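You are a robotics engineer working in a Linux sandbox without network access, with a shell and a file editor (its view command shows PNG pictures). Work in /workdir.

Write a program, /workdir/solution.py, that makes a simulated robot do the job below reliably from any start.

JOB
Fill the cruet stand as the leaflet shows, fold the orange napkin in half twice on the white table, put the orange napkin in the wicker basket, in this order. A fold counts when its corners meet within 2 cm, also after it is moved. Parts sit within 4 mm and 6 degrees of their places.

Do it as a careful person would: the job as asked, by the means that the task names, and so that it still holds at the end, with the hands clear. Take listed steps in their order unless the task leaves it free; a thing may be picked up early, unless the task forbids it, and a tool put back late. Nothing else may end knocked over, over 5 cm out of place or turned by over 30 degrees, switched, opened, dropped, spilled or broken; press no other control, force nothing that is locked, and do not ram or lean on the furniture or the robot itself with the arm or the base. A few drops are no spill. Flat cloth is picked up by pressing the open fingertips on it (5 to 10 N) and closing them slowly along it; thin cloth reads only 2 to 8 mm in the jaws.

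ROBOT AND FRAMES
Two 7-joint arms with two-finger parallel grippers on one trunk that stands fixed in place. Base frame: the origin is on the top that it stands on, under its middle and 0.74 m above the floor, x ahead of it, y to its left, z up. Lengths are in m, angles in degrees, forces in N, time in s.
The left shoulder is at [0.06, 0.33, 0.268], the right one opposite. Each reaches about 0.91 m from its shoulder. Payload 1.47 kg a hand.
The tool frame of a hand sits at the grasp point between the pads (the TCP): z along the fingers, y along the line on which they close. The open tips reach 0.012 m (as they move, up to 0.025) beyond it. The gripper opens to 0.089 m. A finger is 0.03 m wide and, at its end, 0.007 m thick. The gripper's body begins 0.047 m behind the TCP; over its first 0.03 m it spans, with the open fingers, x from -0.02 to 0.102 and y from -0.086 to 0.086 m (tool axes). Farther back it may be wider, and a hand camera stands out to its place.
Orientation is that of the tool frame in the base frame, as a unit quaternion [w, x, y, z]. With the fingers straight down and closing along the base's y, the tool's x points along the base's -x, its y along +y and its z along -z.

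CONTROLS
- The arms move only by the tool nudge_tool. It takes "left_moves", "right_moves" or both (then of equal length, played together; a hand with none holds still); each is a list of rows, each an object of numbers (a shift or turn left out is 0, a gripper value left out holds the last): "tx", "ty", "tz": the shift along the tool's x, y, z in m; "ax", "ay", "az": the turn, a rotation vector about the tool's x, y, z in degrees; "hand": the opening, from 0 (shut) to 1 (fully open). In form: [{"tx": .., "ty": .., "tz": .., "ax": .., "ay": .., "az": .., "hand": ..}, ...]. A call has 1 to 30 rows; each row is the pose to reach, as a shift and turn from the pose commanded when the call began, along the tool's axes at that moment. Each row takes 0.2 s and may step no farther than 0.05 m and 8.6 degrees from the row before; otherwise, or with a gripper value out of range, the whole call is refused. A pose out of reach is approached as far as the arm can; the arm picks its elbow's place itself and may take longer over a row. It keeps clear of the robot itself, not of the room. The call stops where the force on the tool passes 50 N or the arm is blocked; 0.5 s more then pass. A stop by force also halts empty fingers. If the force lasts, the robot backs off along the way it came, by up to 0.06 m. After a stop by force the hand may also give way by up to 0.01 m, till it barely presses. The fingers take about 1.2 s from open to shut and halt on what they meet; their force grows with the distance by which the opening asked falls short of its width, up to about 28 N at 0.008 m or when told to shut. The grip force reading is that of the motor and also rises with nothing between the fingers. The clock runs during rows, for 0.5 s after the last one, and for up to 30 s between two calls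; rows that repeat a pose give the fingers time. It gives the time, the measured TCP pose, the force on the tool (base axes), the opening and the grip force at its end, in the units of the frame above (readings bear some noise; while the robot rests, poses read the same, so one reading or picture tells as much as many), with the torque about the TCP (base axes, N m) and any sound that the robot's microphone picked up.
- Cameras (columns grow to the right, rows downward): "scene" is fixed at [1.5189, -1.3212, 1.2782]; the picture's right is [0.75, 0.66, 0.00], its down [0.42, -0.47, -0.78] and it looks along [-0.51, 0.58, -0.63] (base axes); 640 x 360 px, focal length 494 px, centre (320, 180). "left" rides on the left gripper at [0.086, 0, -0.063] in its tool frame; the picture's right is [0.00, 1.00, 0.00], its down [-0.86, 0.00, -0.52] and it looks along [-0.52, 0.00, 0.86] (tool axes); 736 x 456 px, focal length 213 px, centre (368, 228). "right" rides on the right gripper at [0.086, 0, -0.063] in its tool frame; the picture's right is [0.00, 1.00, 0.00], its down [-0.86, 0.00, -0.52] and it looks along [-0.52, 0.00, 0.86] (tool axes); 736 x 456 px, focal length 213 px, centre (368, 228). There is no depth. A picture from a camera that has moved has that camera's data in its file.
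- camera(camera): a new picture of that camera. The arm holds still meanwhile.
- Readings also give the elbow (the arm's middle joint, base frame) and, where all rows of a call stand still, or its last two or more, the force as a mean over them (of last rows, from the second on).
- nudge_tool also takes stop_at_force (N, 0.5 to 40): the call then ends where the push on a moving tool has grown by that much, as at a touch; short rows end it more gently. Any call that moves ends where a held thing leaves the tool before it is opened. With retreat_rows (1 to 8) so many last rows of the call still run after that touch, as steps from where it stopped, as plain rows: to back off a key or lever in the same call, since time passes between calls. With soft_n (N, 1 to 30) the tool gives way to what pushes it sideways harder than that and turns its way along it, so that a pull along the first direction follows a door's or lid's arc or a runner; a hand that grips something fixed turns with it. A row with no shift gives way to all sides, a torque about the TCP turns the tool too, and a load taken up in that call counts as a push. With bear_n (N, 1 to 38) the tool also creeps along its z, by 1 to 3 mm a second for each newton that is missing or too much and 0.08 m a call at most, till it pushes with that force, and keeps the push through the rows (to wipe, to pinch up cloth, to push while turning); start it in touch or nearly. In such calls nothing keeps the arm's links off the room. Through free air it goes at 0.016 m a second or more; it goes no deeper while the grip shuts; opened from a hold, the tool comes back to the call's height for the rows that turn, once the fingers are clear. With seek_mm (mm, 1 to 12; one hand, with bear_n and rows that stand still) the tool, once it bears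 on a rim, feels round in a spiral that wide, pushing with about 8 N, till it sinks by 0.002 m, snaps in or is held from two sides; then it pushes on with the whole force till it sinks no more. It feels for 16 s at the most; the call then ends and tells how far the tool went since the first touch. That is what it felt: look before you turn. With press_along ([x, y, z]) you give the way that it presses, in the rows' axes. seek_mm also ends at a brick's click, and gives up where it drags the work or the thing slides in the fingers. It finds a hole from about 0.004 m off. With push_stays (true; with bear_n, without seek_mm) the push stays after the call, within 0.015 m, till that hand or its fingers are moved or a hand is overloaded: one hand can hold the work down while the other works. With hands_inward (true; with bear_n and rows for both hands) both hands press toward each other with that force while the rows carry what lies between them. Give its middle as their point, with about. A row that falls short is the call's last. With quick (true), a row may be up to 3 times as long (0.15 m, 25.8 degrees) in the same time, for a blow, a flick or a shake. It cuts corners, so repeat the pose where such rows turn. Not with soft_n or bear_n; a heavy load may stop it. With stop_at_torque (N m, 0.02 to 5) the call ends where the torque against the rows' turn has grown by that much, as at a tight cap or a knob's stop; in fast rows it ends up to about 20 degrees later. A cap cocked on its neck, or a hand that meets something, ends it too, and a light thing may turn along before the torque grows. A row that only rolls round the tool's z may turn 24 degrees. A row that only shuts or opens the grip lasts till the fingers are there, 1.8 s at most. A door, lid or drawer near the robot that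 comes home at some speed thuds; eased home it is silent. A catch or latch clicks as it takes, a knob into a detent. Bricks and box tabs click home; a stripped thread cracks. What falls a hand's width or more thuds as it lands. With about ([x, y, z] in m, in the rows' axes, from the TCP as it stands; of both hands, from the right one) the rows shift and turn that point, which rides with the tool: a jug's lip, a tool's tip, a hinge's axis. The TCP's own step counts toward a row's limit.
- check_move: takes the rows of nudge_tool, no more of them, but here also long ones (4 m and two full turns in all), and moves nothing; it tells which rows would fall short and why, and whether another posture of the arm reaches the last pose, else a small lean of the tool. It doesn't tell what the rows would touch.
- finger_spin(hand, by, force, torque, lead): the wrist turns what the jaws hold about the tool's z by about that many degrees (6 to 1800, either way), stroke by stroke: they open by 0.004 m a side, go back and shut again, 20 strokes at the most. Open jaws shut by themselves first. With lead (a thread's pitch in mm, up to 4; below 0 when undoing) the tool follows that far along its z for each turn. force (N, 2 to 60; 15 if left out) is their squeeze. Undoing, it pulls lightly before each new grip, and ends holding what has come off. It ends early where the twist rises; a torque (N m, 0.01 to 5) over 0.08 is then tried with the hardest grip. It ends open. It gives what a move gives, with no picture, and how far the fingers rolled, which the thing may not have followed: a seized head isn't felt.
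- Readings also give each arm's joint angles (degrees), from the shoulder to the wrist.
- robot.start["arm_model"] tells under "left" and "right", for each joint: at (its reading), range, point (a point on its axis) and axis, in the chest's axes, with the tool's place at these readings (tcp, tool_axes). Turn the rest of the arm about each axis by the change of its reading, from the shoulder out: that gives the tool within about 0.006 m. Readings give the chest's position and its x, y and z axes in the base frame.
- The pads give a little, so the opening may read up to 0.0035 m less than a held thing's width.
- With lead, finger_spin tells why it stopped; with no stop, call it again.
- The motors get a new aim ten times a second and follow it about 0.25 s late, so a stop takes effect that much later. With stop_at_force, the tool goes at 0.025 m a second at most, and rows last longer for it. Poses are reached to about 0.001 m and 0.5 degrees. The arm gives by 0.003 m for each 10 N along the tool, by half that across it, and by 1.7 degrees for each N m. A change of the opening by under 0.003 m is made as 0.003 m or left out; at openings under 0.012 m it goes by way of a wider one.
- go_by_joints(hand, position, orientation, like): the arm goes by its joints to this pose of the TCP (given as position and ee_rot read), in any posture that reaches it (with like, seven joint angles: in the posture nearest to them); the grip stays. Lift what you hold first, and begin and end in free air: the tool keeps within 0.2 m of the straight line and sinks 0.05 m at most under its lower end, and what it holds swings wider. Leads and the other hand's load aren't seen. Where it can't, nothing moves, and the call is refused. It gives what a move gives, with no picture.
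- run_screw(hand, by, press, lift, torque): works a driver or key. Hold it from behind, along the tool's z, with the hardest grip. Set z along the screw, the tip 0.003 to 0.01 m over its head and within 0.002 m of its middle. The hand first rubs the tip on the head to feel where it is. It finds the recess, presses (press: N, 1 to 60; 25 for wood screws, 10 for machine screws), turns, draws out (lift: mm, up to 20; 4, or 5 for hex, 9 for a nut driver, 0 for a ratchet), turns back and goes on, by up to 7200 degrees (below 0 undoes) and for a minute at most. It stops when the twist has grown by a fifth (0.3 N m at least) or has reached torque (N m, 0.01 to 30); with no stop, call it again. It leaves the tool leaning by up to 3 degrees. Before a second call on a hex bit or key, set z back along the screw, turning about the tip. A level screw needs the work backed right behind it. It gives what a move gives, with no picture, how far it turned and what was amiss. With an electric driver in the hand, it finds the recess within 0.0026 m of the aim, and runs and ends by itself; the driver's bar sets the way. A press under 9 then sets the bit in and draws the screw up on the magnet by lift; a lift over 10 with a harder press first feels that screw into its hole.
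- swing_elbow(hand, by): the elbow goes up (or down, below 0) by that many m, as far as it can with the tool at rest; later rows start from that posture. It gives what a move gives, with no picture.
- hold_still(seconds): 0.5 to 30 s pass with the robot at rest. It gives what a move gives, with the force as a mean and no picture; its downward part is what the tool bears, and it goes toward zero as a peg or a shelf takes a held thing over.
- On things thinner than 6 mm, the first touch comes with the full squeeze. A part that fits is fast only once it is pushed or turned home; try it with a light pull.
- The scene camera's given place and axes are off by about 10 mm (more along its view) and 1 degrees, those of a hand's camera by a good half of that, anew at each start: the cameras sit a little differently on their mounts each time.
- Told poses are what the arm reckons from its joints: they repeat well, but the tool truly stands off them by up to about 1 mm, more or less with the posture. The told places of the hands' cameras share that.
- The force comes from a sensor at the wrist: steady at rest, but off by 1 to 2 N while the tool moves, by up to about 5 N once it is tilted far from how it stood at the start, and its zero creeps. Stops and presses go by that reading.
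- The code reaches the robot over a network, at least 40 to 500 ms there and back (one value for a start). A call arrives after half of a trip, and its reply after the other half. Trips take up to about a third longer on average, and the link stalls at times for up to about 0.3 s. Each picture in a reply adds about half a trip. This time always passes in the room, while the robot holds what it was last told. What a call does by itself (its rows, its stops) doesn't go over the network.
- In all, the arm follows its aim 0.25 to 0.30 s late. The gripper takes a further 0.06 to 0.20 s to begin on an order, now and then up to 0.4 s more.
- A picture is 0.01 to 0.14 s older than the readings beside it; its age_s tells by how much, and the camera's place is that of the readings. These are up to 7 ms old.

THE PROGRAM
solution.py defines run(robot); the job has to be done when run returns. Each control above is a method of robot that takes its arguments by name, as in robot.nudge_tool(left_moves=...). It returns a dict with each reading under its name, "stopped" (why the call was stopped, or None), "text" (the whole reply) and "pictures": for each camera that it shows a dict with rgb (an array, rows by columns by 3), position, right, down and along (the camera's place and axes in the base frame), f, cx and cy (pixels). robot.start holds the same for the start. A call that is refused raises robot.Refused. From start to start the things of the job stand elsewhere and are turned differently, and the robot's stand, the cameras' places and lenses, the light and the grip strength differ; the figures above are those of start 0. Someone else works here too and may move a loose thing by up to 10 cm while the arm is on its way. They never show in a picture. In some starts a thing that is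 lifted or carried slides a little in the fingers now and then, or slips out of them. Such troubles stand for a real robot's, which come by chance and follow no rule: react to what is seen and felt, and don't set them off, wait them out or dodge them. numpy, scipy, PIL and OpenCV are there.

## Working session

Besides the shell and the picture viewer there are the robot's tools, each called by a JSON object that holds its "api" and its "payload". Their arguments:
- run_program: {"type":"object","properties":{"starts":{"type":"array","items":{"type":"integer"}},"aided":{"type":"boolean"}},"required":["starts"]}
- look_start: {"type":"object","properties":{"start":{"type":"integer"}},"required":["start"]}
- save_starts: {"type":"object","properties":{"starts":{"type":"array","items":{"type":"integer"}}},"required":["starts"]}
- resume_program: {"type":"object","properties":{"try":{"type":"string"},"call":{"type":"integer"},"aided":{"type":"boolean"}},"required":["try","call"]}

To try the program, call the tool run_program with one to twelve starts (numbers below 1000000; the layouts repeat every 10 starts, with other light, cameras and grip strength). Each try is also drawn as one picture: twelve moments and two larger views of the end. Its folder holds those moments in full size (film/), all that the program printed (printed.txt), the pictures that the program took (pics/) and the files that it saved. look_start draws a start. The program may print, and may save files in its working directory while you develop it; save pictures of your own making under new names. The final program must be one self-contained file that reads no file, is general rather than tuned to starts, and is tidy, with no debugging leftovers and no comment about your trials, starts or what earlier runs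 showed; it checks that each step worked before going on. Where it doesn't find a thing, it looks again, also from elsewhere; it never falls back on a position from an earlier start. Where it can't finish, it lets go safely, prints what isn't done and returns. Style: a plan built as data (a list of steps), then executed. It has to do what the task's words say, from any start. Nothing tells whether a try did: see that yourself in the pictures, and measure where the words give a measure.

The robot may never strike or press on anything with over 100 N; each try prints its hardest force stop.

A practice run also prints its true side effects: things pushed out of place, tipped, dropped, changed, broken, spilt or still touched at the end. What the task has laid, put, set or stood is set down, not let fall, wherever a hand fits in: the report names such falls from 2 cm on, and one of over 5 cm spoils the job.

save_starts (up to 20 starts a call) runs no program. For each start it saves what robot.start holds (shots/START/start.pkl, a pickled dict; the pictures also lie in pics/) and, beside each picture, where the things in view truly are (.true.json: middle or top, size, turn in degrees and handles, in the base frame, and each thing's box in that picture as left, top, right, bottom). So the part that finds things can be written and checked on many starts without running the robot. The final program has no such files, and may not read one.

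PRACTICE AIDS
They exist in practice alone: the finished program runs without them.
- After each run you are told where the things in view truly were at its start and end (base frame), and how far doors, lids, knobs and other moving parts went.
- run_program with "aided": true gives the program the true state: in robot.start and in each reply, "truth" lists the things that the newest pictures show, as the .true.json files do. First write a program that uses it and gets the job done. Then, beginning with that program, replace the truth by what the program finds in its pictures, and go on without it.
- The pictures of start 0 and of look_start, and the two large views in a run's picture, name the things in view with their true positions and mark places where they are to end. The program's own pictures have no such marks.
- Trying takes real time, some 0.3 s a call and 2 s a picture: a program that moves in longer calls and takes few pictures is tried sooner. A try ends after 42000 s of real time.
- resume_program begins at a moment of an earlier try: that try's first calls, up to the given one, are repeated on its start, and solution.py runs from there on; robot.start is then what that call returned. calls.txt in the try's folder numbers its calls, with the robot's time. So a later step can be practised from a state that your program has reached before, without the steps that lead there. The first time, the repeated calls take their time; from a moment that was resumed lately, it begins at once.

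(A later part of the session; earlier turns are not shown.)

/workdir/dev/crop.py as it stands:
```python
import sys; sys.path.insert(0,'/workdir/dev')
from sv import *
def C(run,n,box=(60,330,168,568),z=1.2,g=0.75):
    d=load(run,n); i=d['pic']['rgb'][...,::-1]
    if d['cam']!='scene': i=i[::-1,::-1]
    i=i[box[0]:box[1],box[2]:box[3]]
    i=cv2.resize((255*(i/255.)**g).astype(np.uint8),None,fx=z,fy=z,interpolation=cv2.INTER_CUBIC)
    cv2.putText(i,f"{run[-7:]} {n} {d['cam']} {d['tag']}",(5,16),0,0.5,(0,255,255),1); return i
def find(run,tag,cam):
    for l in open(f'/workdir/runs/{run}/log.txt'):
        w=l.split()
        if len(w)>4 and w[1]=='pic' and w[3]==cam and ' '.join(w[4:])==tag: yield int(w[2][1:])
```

View /workdir/view/a.png

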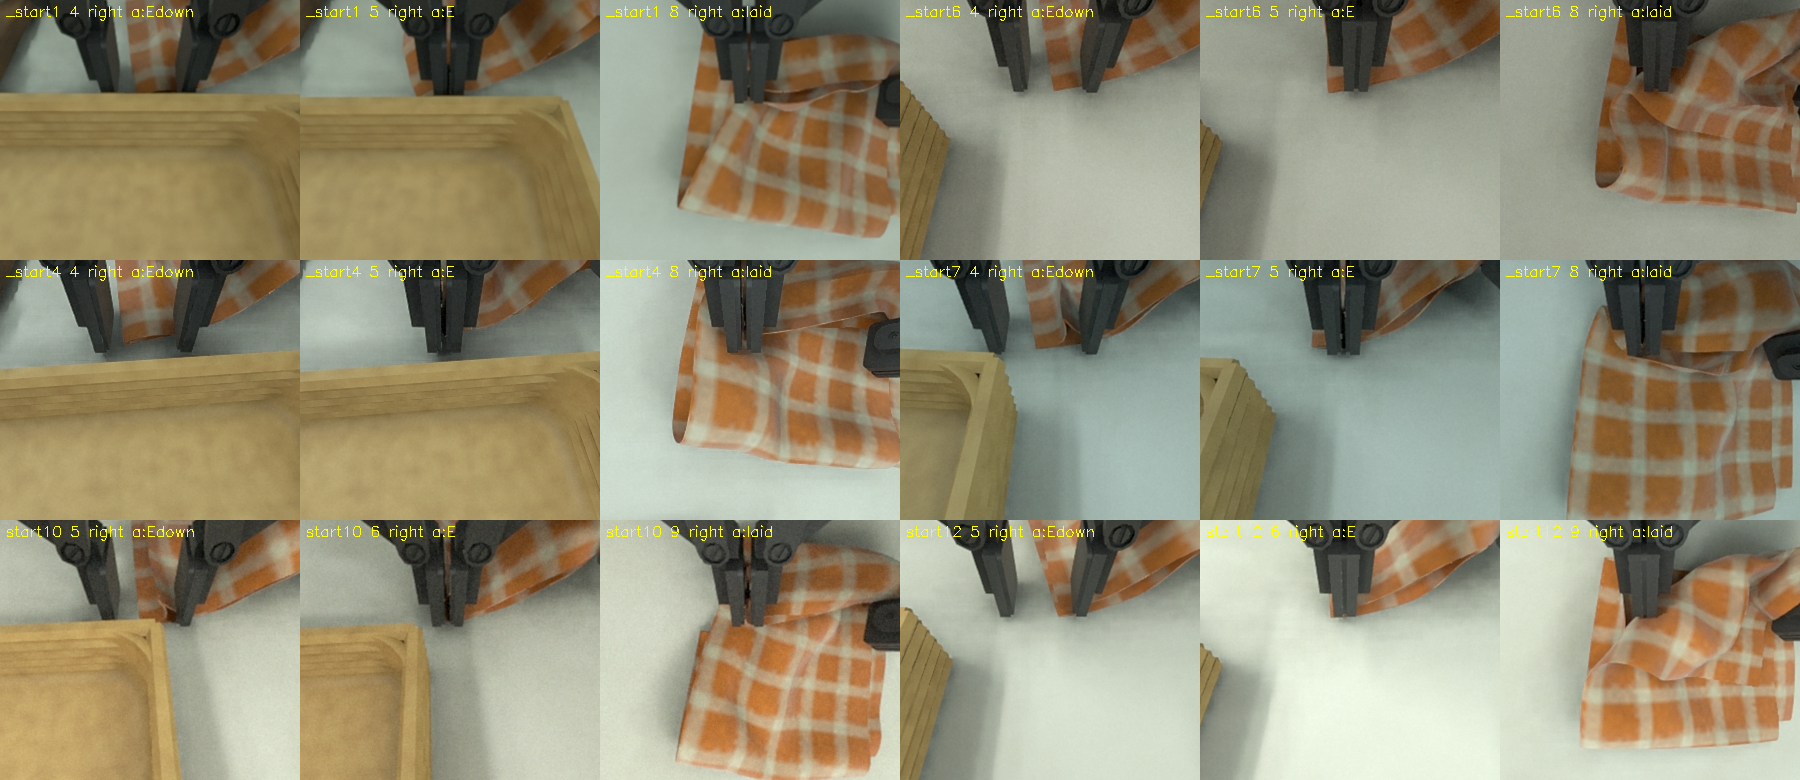

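```bash
cd /workdir && cat src/a_base.py
```

```text
import itertools
from collections import namedtuple

import cv2
import numpy as np
from scipy import ndimage
from scipy.optimize import least_squares
from scipy.spatial.transform import Rotation

# ------------------------------------------------------------------ the robot

HANDS = ("left", "right")
SHOULDER = {"left": np.array([0.06, 0.33, 0.268]), "right": np.array([0.06, -0.33, 0.268])}
FULL_OPENING = 0.089
TIP = 0.025                  # how far nearly shut fingertips reach beyond the TCP
WRIST_BACK, WRIST_SIDE = 0.247, 0.076
UPPER_ARM, FOREARM = 0.2977, 0.3511
LEAST_ARM_RISE = 20.0        # the elbow stays this far up, to pass over the leaflet
UP = np.array([0.0, 0.0, 1.0])

Pose = namedtuple("Pose", "p R")


class Trouble(Exception):
    """A step did not work out."""


class Slipped(Trouble):
    """A held thing left the fingers."""


def heading(degrees):
    return np.array([np.cos(np.radians(degrees)), np.sin(np.radians(degrees))])


def bearing(v):
    return float(np.degrees(np.arctan2(v[1], v[0])))


def wrap(degrees):
    return (degrees + 180.0) % 360.0 - 180.0


def unit(v):
    return v / (np.linalg.norm(v, axis=-1, keepdims=True) + 1e-12)


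def spin(degrees):
    return Rotation.from_euler("z", degrees, degrees=True).as_matrix()


def tip_over(lean):
    """The turn that tips the vertical toward the level vector lean (its length in degrees)."""
    return Rotation.from_rotvec([-lean[1], lean[0], 0.0], degrees=True).as_matrix()


def attitude(camera_side, lean=(0.0, 0.0)):
    """Fingers down, the camera toward the bearing camera_side, the wrist leaning by lean."""
    return tip_over(lean) @ spin(camera_side) @ np.diag([1.0, -1.0, -1.0])


def lean_of(axis):
    """The lean of an upward axis, as tip_over takes it."""
    return unit(axis[:2]) * np.degrees(np.arccos(np.clip(axis[2], -1, 1)))


def side_and_lean(R):
    lean = lean_of(-R[:, 2])
    return bearing(tip_over(lean).T @ R[:, 0]), lean


def at_tip(point, R):
    return Pose(np.asarray(point, float) - TIP * R[:, 2], R)


def tip_of(pose):
    return pose.p + TIP * pose.R[:, 2]


def shifted(pose, by):
    return Pose(pose.p + by, pose.R)


def within_reach(hand, pose, least_rise=LEAST_ARM_RISE):
    """Whether the arm holds the pose with its elbow well up and not folded tight."""
    z = pose.R[:, 2]
    flange = pose.p - WRIST_BACK * z - SHOULDER[hand]
    wrist = flange - WRIST_SIDE * unit(flange - (flange @ z) * z)
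    d = np.linalg.norm(wrist)
    if not 0.17 < d < 0.635:
        return False
    bend = np.arccos((UPPER_ARM ** 2 + d ** 2 - FOREARM ** 2) / (2 * UPPER_ARM * d))
    return np.degrees(bend + np.arcsin(wrist[2] / d)) >= least_rise


def between(a, b, count):
    turn = Rotation.from_matrix(a.R.T @ b.R).as_rotvec()
    return [Pose(a.p + (b.p - a.p) * k / count,
                 a.R @ Rotation.from_rotvec(turn * k / count).as_matrix())
            for k in range(1, count + 1)]


def rows_needed(a, b, step):
    angle = np.degrees(Rotation.from_matrix(a.R.T @ b.R).magnitude())
    return max(1, int(np.ceil(max(np.linalg.norm(b.p - a.p) / step, angle / 8.0))))


class Arms:
    """The robot's controls, in terms of poses in the base frame."""

    def __init__(self, robot):
        self.robot = robot
        self.state = dict(robot.start)

    def call(self, control, **arguments):
        try:
            reply = getattr(self.robot, control)(**arguments)
        except self.robot.Refused as refusal:
            raise Trouble(f"{control} was refused: {refusal}")
        self.state.update(reply)
        return reply

    def pose(self, hand):
        w, x, y, z = self.state[hand + "_ee_rot"]
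        return Pose(np.array(self.state[hand + "_position"], float),
                    Rotation.from_quat([x, y, z, w]).as_matrix())

    def opening(self, hand):
        return self.state[hand + "_opening"]

    def force(self, hand):
        return np.array(self.state[hand + "_wrist_force"], float)

    def _row(self, hand, goal, opening):
        now = self.pose(hand)
        shift = now.R.T @ (goal.p - now.p)
        turn = Rotation.from_matrix(now.R.T @ goal.R).as_rotvec(degrees=True)
        row = dict(zip(("tx", "ty", "tz", "ax", "ay", "az"), map(float, (*shift, *turn))))
        if opening is not None:
            row["hand"] = min(1.0, opening / FULL_OPENING)
        return row

    def follow(self, waypoints, step=0.04, opening=None, **options):
        """Lead the hands together through waypoints, each a dict of hand: Pose.

        Returns whether a touch that was asked for (stop_at_force) ended the move.
        """
        last = {hand: self.pose(hand) for hand in waypoints[0]}
        path = []
        for waypoint in waypoints:
            count = max(rows_needed(last[h], waypoint[h], step) for h in last)
            legs = {h: between(last[h], waypoint[h], count) for h in last}
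            path += [{h: legs[h][k] for h in last} for k in range(count)]
            last = waypoint
        for part in np.array_split(np.arange(len(path)), -(-len(path) // 20)):
            moves = {h + "_moves": [self._row(h, path[k][h], opening) for k in part] for h in last}
            stopped = self.call("nudge_tool", **moves, **options)["stopped"]
            if stopped and "left the tool" in stopped:
                raise Slipped(stopped)
            if stopped and "as was asked" in stopped:
                return True
            if stopped:
                raise Trouble(stopped)
        for hand, goal in last.items():
            if np.linalg.norm(self.pose(hand).p - goal.p) > 0.015:
                raise Trouble(f"the {hand} hand fell short of its goal")
        return False

    def move(self, hand, *poses, **options):
        return self.follow([{hand: pose} for pose in poses], **options)

    def arc(self, hand, goal, count=8):
        """Poses from here to goal that turn the hand the way round that its wrist joint allows."""
        now = self.pose(hand)
        (side0, lean0), (side1, lean1) = side_and_lean(now.R), side_and_lean(goal.R)
        out0, out1 = (bearing(pose.p - SHOULDER[hand]) for pose in (now, goal))
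        joint = self.state[hand + "_joint angles"][6] * (1 if hand == "left" else -1)
        rough = wrap(side1 - out1) - joint + out1 - out0
        turn = rough + wrap(side1 - side0 - rough)
        return [Pose(now.p + (goal.p - now.p) * t, attitude(side0 + turn * t, lean0 + (lean1 - lean0) * t))
                for t in np.arange(1, count + 1) / count]

    def grip(self, hands, opening):
        row = {"hand": min(1.0, opening / FULL_OPENING)}
        self.call("nudge_tool", **{hand + "_moves": [row] for hand in hands})

    def raise_elbow(self, hand):
        """Swing the elbow back up if it has wandered to one side."""
        elbow = np.array(self.state[hand + "_elbow"]) - SHOULDER[hand]
        pose = self.pose(hand)
        out = unit((pose.p - WRIST_BACK * pose.R[:, 2] - SHOULDER[hand])[:2])
        if abs(out[0] * elbow[1] - out[1] * elbow[0]) > 0.25 * abs(elbow[2]):
            self.call("swing_elbow", hand=hand, by=0.15)


# ------------------------------------------------------------------ the things

Kind = namedtuple("Kind", "outline radius height grasp grasp_width")
BOTTLE = Kind(((0.0, 0.0225), (0.062, 0.0225), (0.086, 0.0095), (0.1, 0.0092), (0.1, 0.0105),
               (0.108, 0.0105), (0.113, 0.003), (0.128, 0.0025)), 0.0225, 0.128, 0.102, 0.021)
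SHAKER = Kind(((0.0, 0.016), (0.059, 0.016), (0.064, 0.01), (0.066, 0.002)), 0.016, 0.066, 0.045, 0.032)
CUP = Kind(((0.0, 0.016), (0.043, 0.016), (0.043, 0.012), (0.066, 0.012)), 0.016, 0.066, 0.039, 0.032)
PAD = 0.013                  # the grasp height of a cruet lies this far beyond the TCP

# The stand in its own frame: x from the handle toward the small rings.
BOARD_HALF, BOARD_TOP, RING_TOP = np.array([0.0678, 0.1097]), 0.012, 0.0317
RINGS = ([(-0.0236, 0.072 * k, 0.0252) for k in (-1, 0, 1)]
         + [(0.0424, 0.056 * k, 0.0187) for k in (-1.5, -0.5, 0.5, 1.5)])
HANDLE = np.array([(-0.063, y, z) for y, z in ((-0.036, 0.012), (-0.036, 0.143), (-0.03, 0.155), (-0.018, 0.16),
                                               (0.018, 0.16), (0.03, 0.155), (0.036, 0.143), (0.036, 0.012))])
TRAY_FLOOR = 0.004
```

```bash
cd /workdir && cat dev/e11.py && cat dev/hooks.py dev/keys.py dev/own.py
```

```text
SIGN={'right':-1,'left':1}
ext=lambda o: 0.025-0.055*(1-np.sqrt(1-(max(0,o-0.018)/0.11)**2))
def reach(h,tip,side,lean=(0,0),pitch_only=False):
    tip=np.asarray(tip,float); home=(SHOULDER[h]-tip)[:2]; t=unit(home)*(1 if np.linalg.norm(home)>0.45 else -1)
    if pitch_only: t=heading(side)*np.sign(heading(side)@t)
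    for more in range(0,46,2):
        P=at_tip(tip,attitude(side,np.asarray(lean,float)+t*more))
        if within_reach(h,P) and np.linalg.norm((P.p-WRIST_BACK*P.R[:,2]-SHOULDER[h])[:2])>0.25: return shifted(P,UP*0.015*abs(P.R[2,0]))
    raise Trouble(f'{h} cannot reach {tip}')
def run(robot):
    k=which(robot); A=Arms(robot); _note(robot.start)
    #  fold-1 shift, bite, K yaw, overshoot, E depth, iron
    V={0:(.005,.027,-60,.06,.025,0),1:(.005,.027,-60,0,.025,0),2:(.005,.032,-60,.06,.025,0),3:(.005,.027,-30,.06,.025,0),4:(.005,.032,-60,0,.025,0),5:(.008,.027,-85,.06,.02,0),
       6:(.008,.027,-85,0,.02,0),7:(.005,.032,0,.06,.03,0),8:(.005,.024,-60,0,.03,0),9:(.008,.032,-30,.06,.02,0),10:(.005,.027,-60,.06,.025,1),12:(.005,.027,-60,0,.025,1)}[k]
    print(V); ix=[]
    def pic(s,*cs):
        for c in cs: tag(s); A.call('camera',camera=c)
        t=TRUTH['orange napkin']; log(s,'own',t['own_corners'],'out',t['corners'],t['top_z'],t['lies_open'])
        return np.array(t['own_corners'])
    def say(name,C):
        f=lambda v: '(%d,%d,%d)'%tuple(np.round(1000*v)) if abs(v[2])>0.006 else '(%d,%d)'%tuple(np.round(1000*v[:2]))
        n=C[ix]; D=max(np.linalg.norm(a-b) for a in n for b in n)
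        print(name,'low',f(n[2]-n[0]),'top',f(n[3]-n[1]),*(('top-low',f((n[1]+n[3]-n[0]-n[2])/2),'max',int(D*1000)) if D<0.2 else ()),'z',TRUTH['orange napkin']['top_z'])
    def go(goal,op=None):
        L={h:A.arc(h,goal[h]) for h in goal}; A.follow([{h:L[h][i] for h in L} for i in range(8)],step=0.045,opening=op)
    def view(name,point,side=45,z=0.15):
        go({'left':reach('left',np.r_[point-heading(side)*0.03,z],side)},0.089); return pic(name,'left')
    def touch(G,bear,level=True):
        # G: hand -> (xy, side, lean, opening)
        at=lambda h,z: reach(h,np.r_[G[h][0],z],G[h][1],G[h][2],True)
        for h in G:
            if abs(A.opening(h)-G[h][3])>0.003: A.grip([h],G[h][3])
        A.follow([{h:at(h,z) for h in G} for z in (0.06,0.03)])
        A.follow([{h:at(h,0.010+ext(G[h][3])-0.025) for h in G}],step=0.008)
        zero={h:(A.force(h),np.array(A.state[h+'_torque'])) for h in G}; turn={h:0.0 for h in G}; L=[]
        for it in range(5):
            A.call('nudge_tool',**{h+'_moves':[{'ax':turn[h]}]*(6 if it==0 else 4) for h in G},bear_n=bear,push_stays=True); lev={}
            for h in G:
                R=A.pose(h).R; F=A.force(h)-zero[h][0]; M=np.array(A.state[h+'_torque'])-zero[h][1]-np.cross(R[:,2]*ext(G[h][3]),F)
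                lev[h]=M@R[:,0]/max(F[2],2)/(G[h][3]/2+0.003); turn[h]=float(np.clip(lev[h],-1,1)*0.5*(abs(lev[h])>0.3))
            L.append([round(float(v),1) for v in lev.values()]); log('level',L[-1],[np.round(side_and_lean(A.pose(h).R)[1],2) for h in G])
            if not level or not any(turn.values()): break
        return L
    def sweep(S,to,bear):
        # S: hand -> level shift made while the jaws go to the opening
        for tries in range(2):
            M={}; n=max(4,int(max(abs(A.opening(h)-to) for h in S)/0.005))
            for h in S:
                R=A.pose(h).R; o0=A.opening(h); rows=[]
                for t in np.arange(1,n+1)/n:
                    o=o0+(to-o0)*t; d=R.T@np.r_[S[h]*t*(tries==0),ext(o)-ext(o0)]
                    rows.append(dict(tx=d[0],ty=d[1],tz=d[2],hand=min(1,max(o,min(o0,0.014))/0.089) if t<1 else min(1,to/0.089)))
                M[h+'_moves']=rows+[rows[-1]]*3
            r=A.call('nudge_tool',**M,bear_n=bear)
            if not r['stopped']: break
            print('  stopped',r['stopped'][:60])
        if to==0:
            rows=[{'tz':z,'hand':0.0} for z in (-0.002,-0.004,-0.005,-0.005,-0.006,-0.006)]
            A.call('nudge_tool',**{h+'_moves':rows for h in S})
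    def up(hs,dz,step=0.012): A.follow([{h:shifted(A.pose(h),UP*dz) for h in hs}],step=step)
    def free(hs,name,wide=0.04):
        for o in (0.016,0.026,wide): A.grip(hs,o)
        pic(name+':open','left')
        A.follow([{h:shifted(A.pose(h),-A.pose(h).R[:,2]*0.05) for h in hs}],step=0.012)
        A.follow([{h:reach(h,tip_of(A.pose(h))+UP*0.11,*side_and_lean(A.pose(h).R)) for h in hs}])
    def spread(start,out,bear=3,op=0.089):
        side=min((out+90,out-90),key=lambda s:abs(wrap(s-30))); side=wrap(side)
        go({'left':reach('left',np.r_[start,0.1],side)},0.016); touch({'left':(start,side,(0,0),0.016)},bear,False)
        sweep({'left':heading(out)*(op-0.016)/2},op,bear); up(['left'],0.1,0.03)
    def park(): go({'right':at_tip([0.36,yc-0.2,0.33],attitude(0))})
    def take(name,K,E,out,U,W,bite,depth):
        # K by its corner, E by the crease loop; returns the tips
        n=-unit(out*U+W); side=bearing(-n); op=2*bite+0.01; p=K+n*(bite-0.015)
        go({'left':reach('left',np.r_[p,0.12],side)},op); A.raise_elbow('left')
        L=touch({'left':(p,side,(0,0),op)},6); sweep({'left':n*bite},0,6); T={'left':tip_of(A.pose('left'))[:2]}; pic(name+':K','left')
        A.move('left',reach('left',np.r_[T['left'],0.012],side,W*22))
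        op=depth+0.009; q=E-out*U*0.012+W*(depth-op/2); sr=bearing(U)
        go({'right':reach('right',np.r_[q,0.2],sr)},op); A.raise_elbow('right')
        touch({'right':(q,sr,(0,0),op)},6,False); pic(name+':Edown','right'); sweep({'right':W*op/2},0,6); T['right']=tip_of(A.pose('right'))[:2]; pic(name+':E','right')
        A.follow([{'left':reach('left',np.r_[T['left'],0.035],side,W*15),'right':reach('right',np.r_[T['right'],0.035],sr,-W*10)}],step=0.008)
        print(' ',name,L,A.opening('left'),A.opening('right'))
        return T,{'left':side,'right':sr}
    def ends(U,W,out):
        O=np.array(TRUTH['orange napkin']['corners'])[:,:2]; return O[np.argmax(O@(out*U-W))]
    try:
        ty=TRUTH['white table']['top'][1]
        B=TRUTH['wicker basket inside']; b=np.array(B['top'][:2]); ac2=B['yaw']
        bx=b[0]-0.12*(abs(np.cos(np.radians(ac2)))+abs(np.sin(np.radians(ac2))))
        C=np.array(TRUTH['orange napkin']['own_corners'])[:,:2]; c=C.mean(0)
        ix+=[int(np.argmax((C-c)@np.array(d))) for d in [(-1,-1),(-1,1),(1,-1),(1,1)]]; nr,nl,fr,fl=C[ix]
        ac=bearing(nl-nr+fl-fr); goal=np.array([bx-0.02-0.172,max(ty+0.225,0.22)]); yc=max(ty+0.04,0.09)
        A.follow([{h:Pose(np.r_[A.pose(h).p[:2],0.36],A.pose(h).R) for h in HANDS}])
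        A.move('right',Pose(np.array([0.5,A.pose('right').p[1],0.36]),A.pose('right').R))
        at=lambda c,a,z: at_tip(np.r_[c,z],attitude(a-90))
        go({'left':at(c,ac,0.22),'right':at_tip([0.5,-0.2,0.33],attitude(90))},0.07); A.raise_elbow('right'); A.raise_elbow('left')
        A.move('left',at(c,ac,0.015)); A.move('left',at(c,ac,-0.002),step=0.006)
        A.call('nudge_tool',left_moves=[{}]*3,bear_n=5); z=tip_of(A.pose('left'))[2]
        A.move('left',at(np.array([goal[0],c[1]-0.02]),90,z),step=0.02,bear_n=5); z=tip_of(A.pose('left'))[2]
        A.move('left',at(goal,90,z),step=0.02,bear_n=5)
        A.move('left',at(goal,90,0.03),at(goal+[0.08,0],90,0.25))
        C=pic('sl:done','left')
        nr,nl,fr,fl=C[ix,:2]; r,l=(nr+fr)/2,(nl+fl)/2; ac=bearing(l-r); m=(l+r)/2+heading(ac)*V[0]; half=np.linalg.norm(l-r)/2-0.021
        line=lambda m,a,z: {h:reach(h,np.r_[m+g*heading(a)*half,z],a) for h,g in SIGN.items()}
        P=line(m,ac,0.2); go({'left':P['left'],'right':at_tip([0.45,max(ty,0)-0.05,0.3],attitude(90))},0.08); A.follow([P]); A.raise_elbow('right'); A.raise_elbow('left')
        tag('f1:start'); L=touch({h:(m+g*heading(ac)*half,ac-10,(0,0),0.08) for h,g in SIGN.items()},7)
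        sweep({h:np.zeros(2) for h in HANDS},0,7); C=pic('f1:pinched','left'); n=C[ix]
        print(' f1',L,'gaps',int(1000*(n[2]-n[0])[0]),int(1000*(n[3]-n[1])[0]))
        A.follow([line(m,ac,0.04)],step=0.008); hang=0.132
        A.follow([line(m,ac,hang+0.025)],step=0.02)
        e=np.array([goal[0],yc+0.045]); s=e+[0,hang+0.04]; Y=np.array([0,1.])
        A.follow([line(m+(s-m)*t,ac*(1-t),hang+0.025) for t in np.arange(1,7)/6],step=0.022)
        A.follow([line(s,0,hang+0.012),line(s-Y*0.05,0,hang-0.015),line(e+Y*0.02,0,0.02),line(e,0,0.012)],step=0.02)
        A.grip(HANDS,0.022); A.follow([line(e,0,0.052),line(e,0,0.2)],step=0.02); park()
        C=view('f1:done',np.array([0.47,yc+0.1])); say('fold1',C)
        r,l=(C[ix[0],:2]+C[ix[2],:2])/2,(C[ix[1],:2]+C[ix[3],:2])/2; a0=bearing(l-r); U,W=heading(a0),heading(a0+90)
        if V[5]:
            for d in (0.02,0.1,0.18): spread(l-U*d-W*0.115,a0-90,5)
            C=view('f1:ironed',np.array([0.47,yc+0.03]),0); say('ironed',C); l=(C[ix[1],:2]+C[ix[3],:2])/2
        T,S=take('a',l,ends(U,W,1),1,U,W,V[1],V[4]); lean={'left':W*15,'right':-W*10}
        at=lambda h,u,z,yaw=0,more=(0,0): reach(h,np.r_[T[h]+U*(u-T[h]@U),z],S[h]+yaw,lean[h]+np.array(more))
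        u0=(np.array([0.585,l[1]]))@U
        A.follow([{h:at(h,u0,0.14) for h in T}],step=0.02); C=pic('a:up','left'); say(' up',C)
        low=(C[ix[0],:2]+C[ix[2],:2])/2; side_shift=W*((low-l)@W); u1=low@U+0.04-V[3]; path=[]
        for h in T: T[h]=T[h]+side_shift
        uc=low@U+0.17-V[3]/2; path=[{h:at(h,uc+0.02,0.15+V[3]/2) for h in T}]
        for t in np.arange(1,7)/6:
            z=0.018+(0.132+V[3]/2)*np.cos(t*np.pi/2); u=uc+(u1-uc)*np.sin(t*np.pi/2)
            path.append({'left':at('left',u,z,V[2]*t,W*8*t),'right':at('right',u,z,0,-U*30*t-W*4*t)})
        A.follow(path,step=0.02); C=pic('a:laid','left','right'); say(' laid',C)
        free(HANDS,'a'); park(); aim=low-U*V[3]
        C=view('a:done',aim+U*0.05-W*0.08); say('freed',C)
        n=unit(U-W); spread(aim+n*0.085,a0+135); C=view('a:spreadK',aim+U*0.05-W*0.08); say(' spreadK',C)
        spread(aim+U*0.09-W*0.135,a0+180); C=view('a:spreadE',aim+U*0.05-W*0.08); say(' spreadE',C)
        if V[3]:
            top=(C[ix[1],:2]+C[ix[3],:2])/2; E=ends(U,W,-1); low=(C[ix[0],:2]+C[ix[2],:2])/2
            T,S=take('b',top,E,-1,U,W,max(V[1],0.03),V[4]); end={'left':T['left']+low-top,'right':T['right']+U*((low-E)@U)+W*((low-top)@W)}
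            at=lambda h,du,z: reach(h,np.r_[end[h]+U*du,z],S[h],lean[h])
            A.follow([{h:at(h,du,z) for h in T} for du,z in ((0,0.11),(0.07,0.145),(0.15,0.145))],step=0.02); C=pic('b:up','left'); say(' up',C)
            now=(C[ix[0],:2]+C[ix[2],:2])/2
            for h in T: end[h]=end[h]+now-low
            A.follow([{h:at(h,0.14*(1-np.sin(t*np.pi/2)),0.011+0.125*np.cos(t*np.pi/2)) for h in T} for t in np.arange(1,7)/6],step=0.02)
            C=pic('b:laid','left','right'); free(HANDS,'b',0.055); park()
            C=view('b:done',low+U*0.05-W*0.08); say('FOLD2',C)
        K=C[:,:2].mean(0); E=ends(U,W,-1)
        T,S=take('c',K,E,-1,U,W,0.04,0.03)
        A.follow([{h:reach(h,np.r_[T[h]+U*du,z],S[h],lean[h]) for h in T} for du,z in ((0.03,0.1),(0.11,0.17),(0.12,0.225))],step=0.02); C=pic('c:up','left'); say(' up',C)
        Ub,Wb=heading(ac2-90),heading(ac2); turn=ac2-90-a0; rel={h:np.array([(T[h]-K)@U,(T[h]-K)@W]) for h in T}; Kb=b-Ub*0.087+Wb*0.082
        at=lambda h,du,z: reach(h,np.r_[Kb+Ub*(rel[h][0]+du)+Wb*rel[h][1],z],S[h]+turn,lean[h])
        A.follow([{h:at(h,0.13,0.225) for h in T}],step=0.025); pic('c:hang','left','scene')
        A.follow([{h:at(h,du,z) for h in T} for du,z in ((0.14,0.16),(0.095,0.11),(0.015,0.035),(0,0.017))],step=0.02); C=pic('c:laid','left','right'); say(' laid',C)
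        free(HANDS,'c',0.05); park(); C=view('c:done',b); say('BASKET',C)
    except Trouble as e:
        print('TROUBLE',TAG[0],e); pic('trouble','right','left')
# ---- development hooks (never part of the final program)
import pickle, sys, time, json
LOG=open('log.txt','w',buffering=1)
def log(*a): print(*a,file=LOG)
TRUTH={}; TAG=['']; NPIC=[0]; NCALL=[0]
def tag(s): TAG[0]=s; log('##',s)
def _note(reply):
    for t in reply.get('truth') or []: TRUTH[t['name']]=t
_call=Arms.call
def _logged(self,control,**a):
    r=_call(self,control,**a); _note(r); NCALL[0]+=1
    if control=='camera':
        p=dict(r['pictures'][a['camera']]); n=f"v{NPIC[0]:03d}"; NPIC[0]+=1
        p['png']=cv2.imencode('.png',p.pop('rgb'))[1]
        pickle.dump({'pic':p,'cam':a['camera'],'tag':TAG[0],'truth':r.get('truth'),'st':{k:v for k,v in self.state.items() if k.startswith(('left_','right_','time'))}},open(n+'.pkl','wb'))
        log(NCALL[0],'pic',n,a['camera'],TAG[0])
    else:
        hs=[h for h in HANDS if h+'_moves' in a or a.get('hand')==h]
        log(NCALL[0],f"{self.state['time_s']:.1f}",control[:6],{k:v for k,v in a.items() if 'moves' not in k} or '',*[f"{h[0].upper()}{len(a.get(h+'_moves',[]))} {self.state[h+'_position']} F{self.state[h+'_wrist_force']} o{self.state[h+'_opening']} g{self.state[h+'_finger_force']} J{self.state[h+'_joint angles']}" for h in hs],r['stopped'] or '',{k:v for k,v in r.items() if 'sound' in k} or '')
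    return r
Arms.call=_logged
KEYS={0: [1.5189, -1.3212, 1.2782], 1: [0.9404, -0.6714, 1.1221], 2: [1.0626, -0.7783, 1.0618], 3: [1.0503, 0.8657, 1.0641], 4: [1.0118, -0.5262, 1.098], 5: [0.9328, -0.9006, 0.9283], 6: [1.2064, 0.8439, 1.2965], 7: [1.0581, 0.5806, 1.1113], 8: [1.1185, -0.9251, 1.4035], 9: [1.0326, -0.9259, 0.9563], 10: [0.7777, -1.0269, 0.8725], 11: [1.0116, -1.1749, 1.1002], 12: [1.0293, -0.8537, 1.0238], 13: [1.0589, -0.64, 0.9019], 14: [1.2025, -1.4376, 1.182], 15: [1.0995, -0.5753, 1.1729], 16: [0.8624, -0.6647, 1.1892], 17: [0.9785, 0.6123, 1.1249], 18: [0.9003, 0.5086, 1.1704], 19: [1.238, -1.1471, 1.1384]}
def which(robot):
    p=robot.start['pictures']['scene']['position']
    for k,v in KEYS.items():
        if np.abs(np.array(v)-p).max()<1e-3: return k
import sys,re,ast,numpy as np
for run in sys.argv[1:]:
    print('==',run)
    for l in open(f'/workdir/runs/{run}/log.txt'):
        m=re.match(r'(\S+) own (\[\[.*?\]\]) out (\[\[.*?\]\]) (\S+)',l)
        if m: print(f'{m[1]:11s}',' '.join('(%d,%d,%d)'%tuple(np.round(np.array(c)*1000)) for c in ast.literal_eval(m[2])),m[4])
```

```bash
cd /workdir && cat dev/tags.py && ls runs && python dev/tags.py 4 1 60,400,130,610 013,7,10,4/a:laid,a:open,a:done,a:spreadK/l
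```

```text
import sys; sys.path.insert(0,'/workdir/dev')
from crop import *
# usage: tags.py cols zoom box run:tag:cam ...
cols=int(sys.argv[1]); z=float(sys.argv[2]); box=tuple(map(int,sys.argv[3].split(','))); ims=[]
for a in sys.argv[4:]:
    runs,tags,cams=a.split('/')
    for r in runs.split(',')[1:]:
        run=runs.split(',')[0]+'_start'+r
        for t in tags.split(','):
            for c in cams.split(','):
                for n in find(run,t,{'l':'left','r':'right','s':'scene'}[c]): ims.append(C(run,n,box,z))
cv2.imwrite('/workdir/view/a.png',mont(ims,cols))
002_start3
003_start0
004_start0
004_start10
005_start0
005_start10
005_start5
005_start7
005_start8
005_start9
006_start0
007_start1
007_start16
007_start2
007_start3
007_start4
007_start8
008_start1
008_start16
008_start17
008_start2
008_start5
008_start6
008_start7
008_start9
009_start1
009_start10
009_start12
009_start16
009_start17
009_start2
009_start5
009_start6
009_start7
009_start9
010_start0
010_start1
010_start2
010_start3
010_start4
010_start5
010_start6
010_start7
010_start8
010_start9
011_start0
011_start1
011_start10
011_start12
011_start2
011_start3
011_start4
011_start5
011_start6
011_start7
011_start8
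011_start9
012_start0
012_start1
012_start10
012_start12
012_start2
012_start3
012_start4
012_start5
012_start6
012_start7
012_start8
012_start9
013_start0
013_start1
013_start10
013_start12
013_start2
013_start3
013_start4
013_start5
013_start6
013_start7
013_start8
013_start9
```

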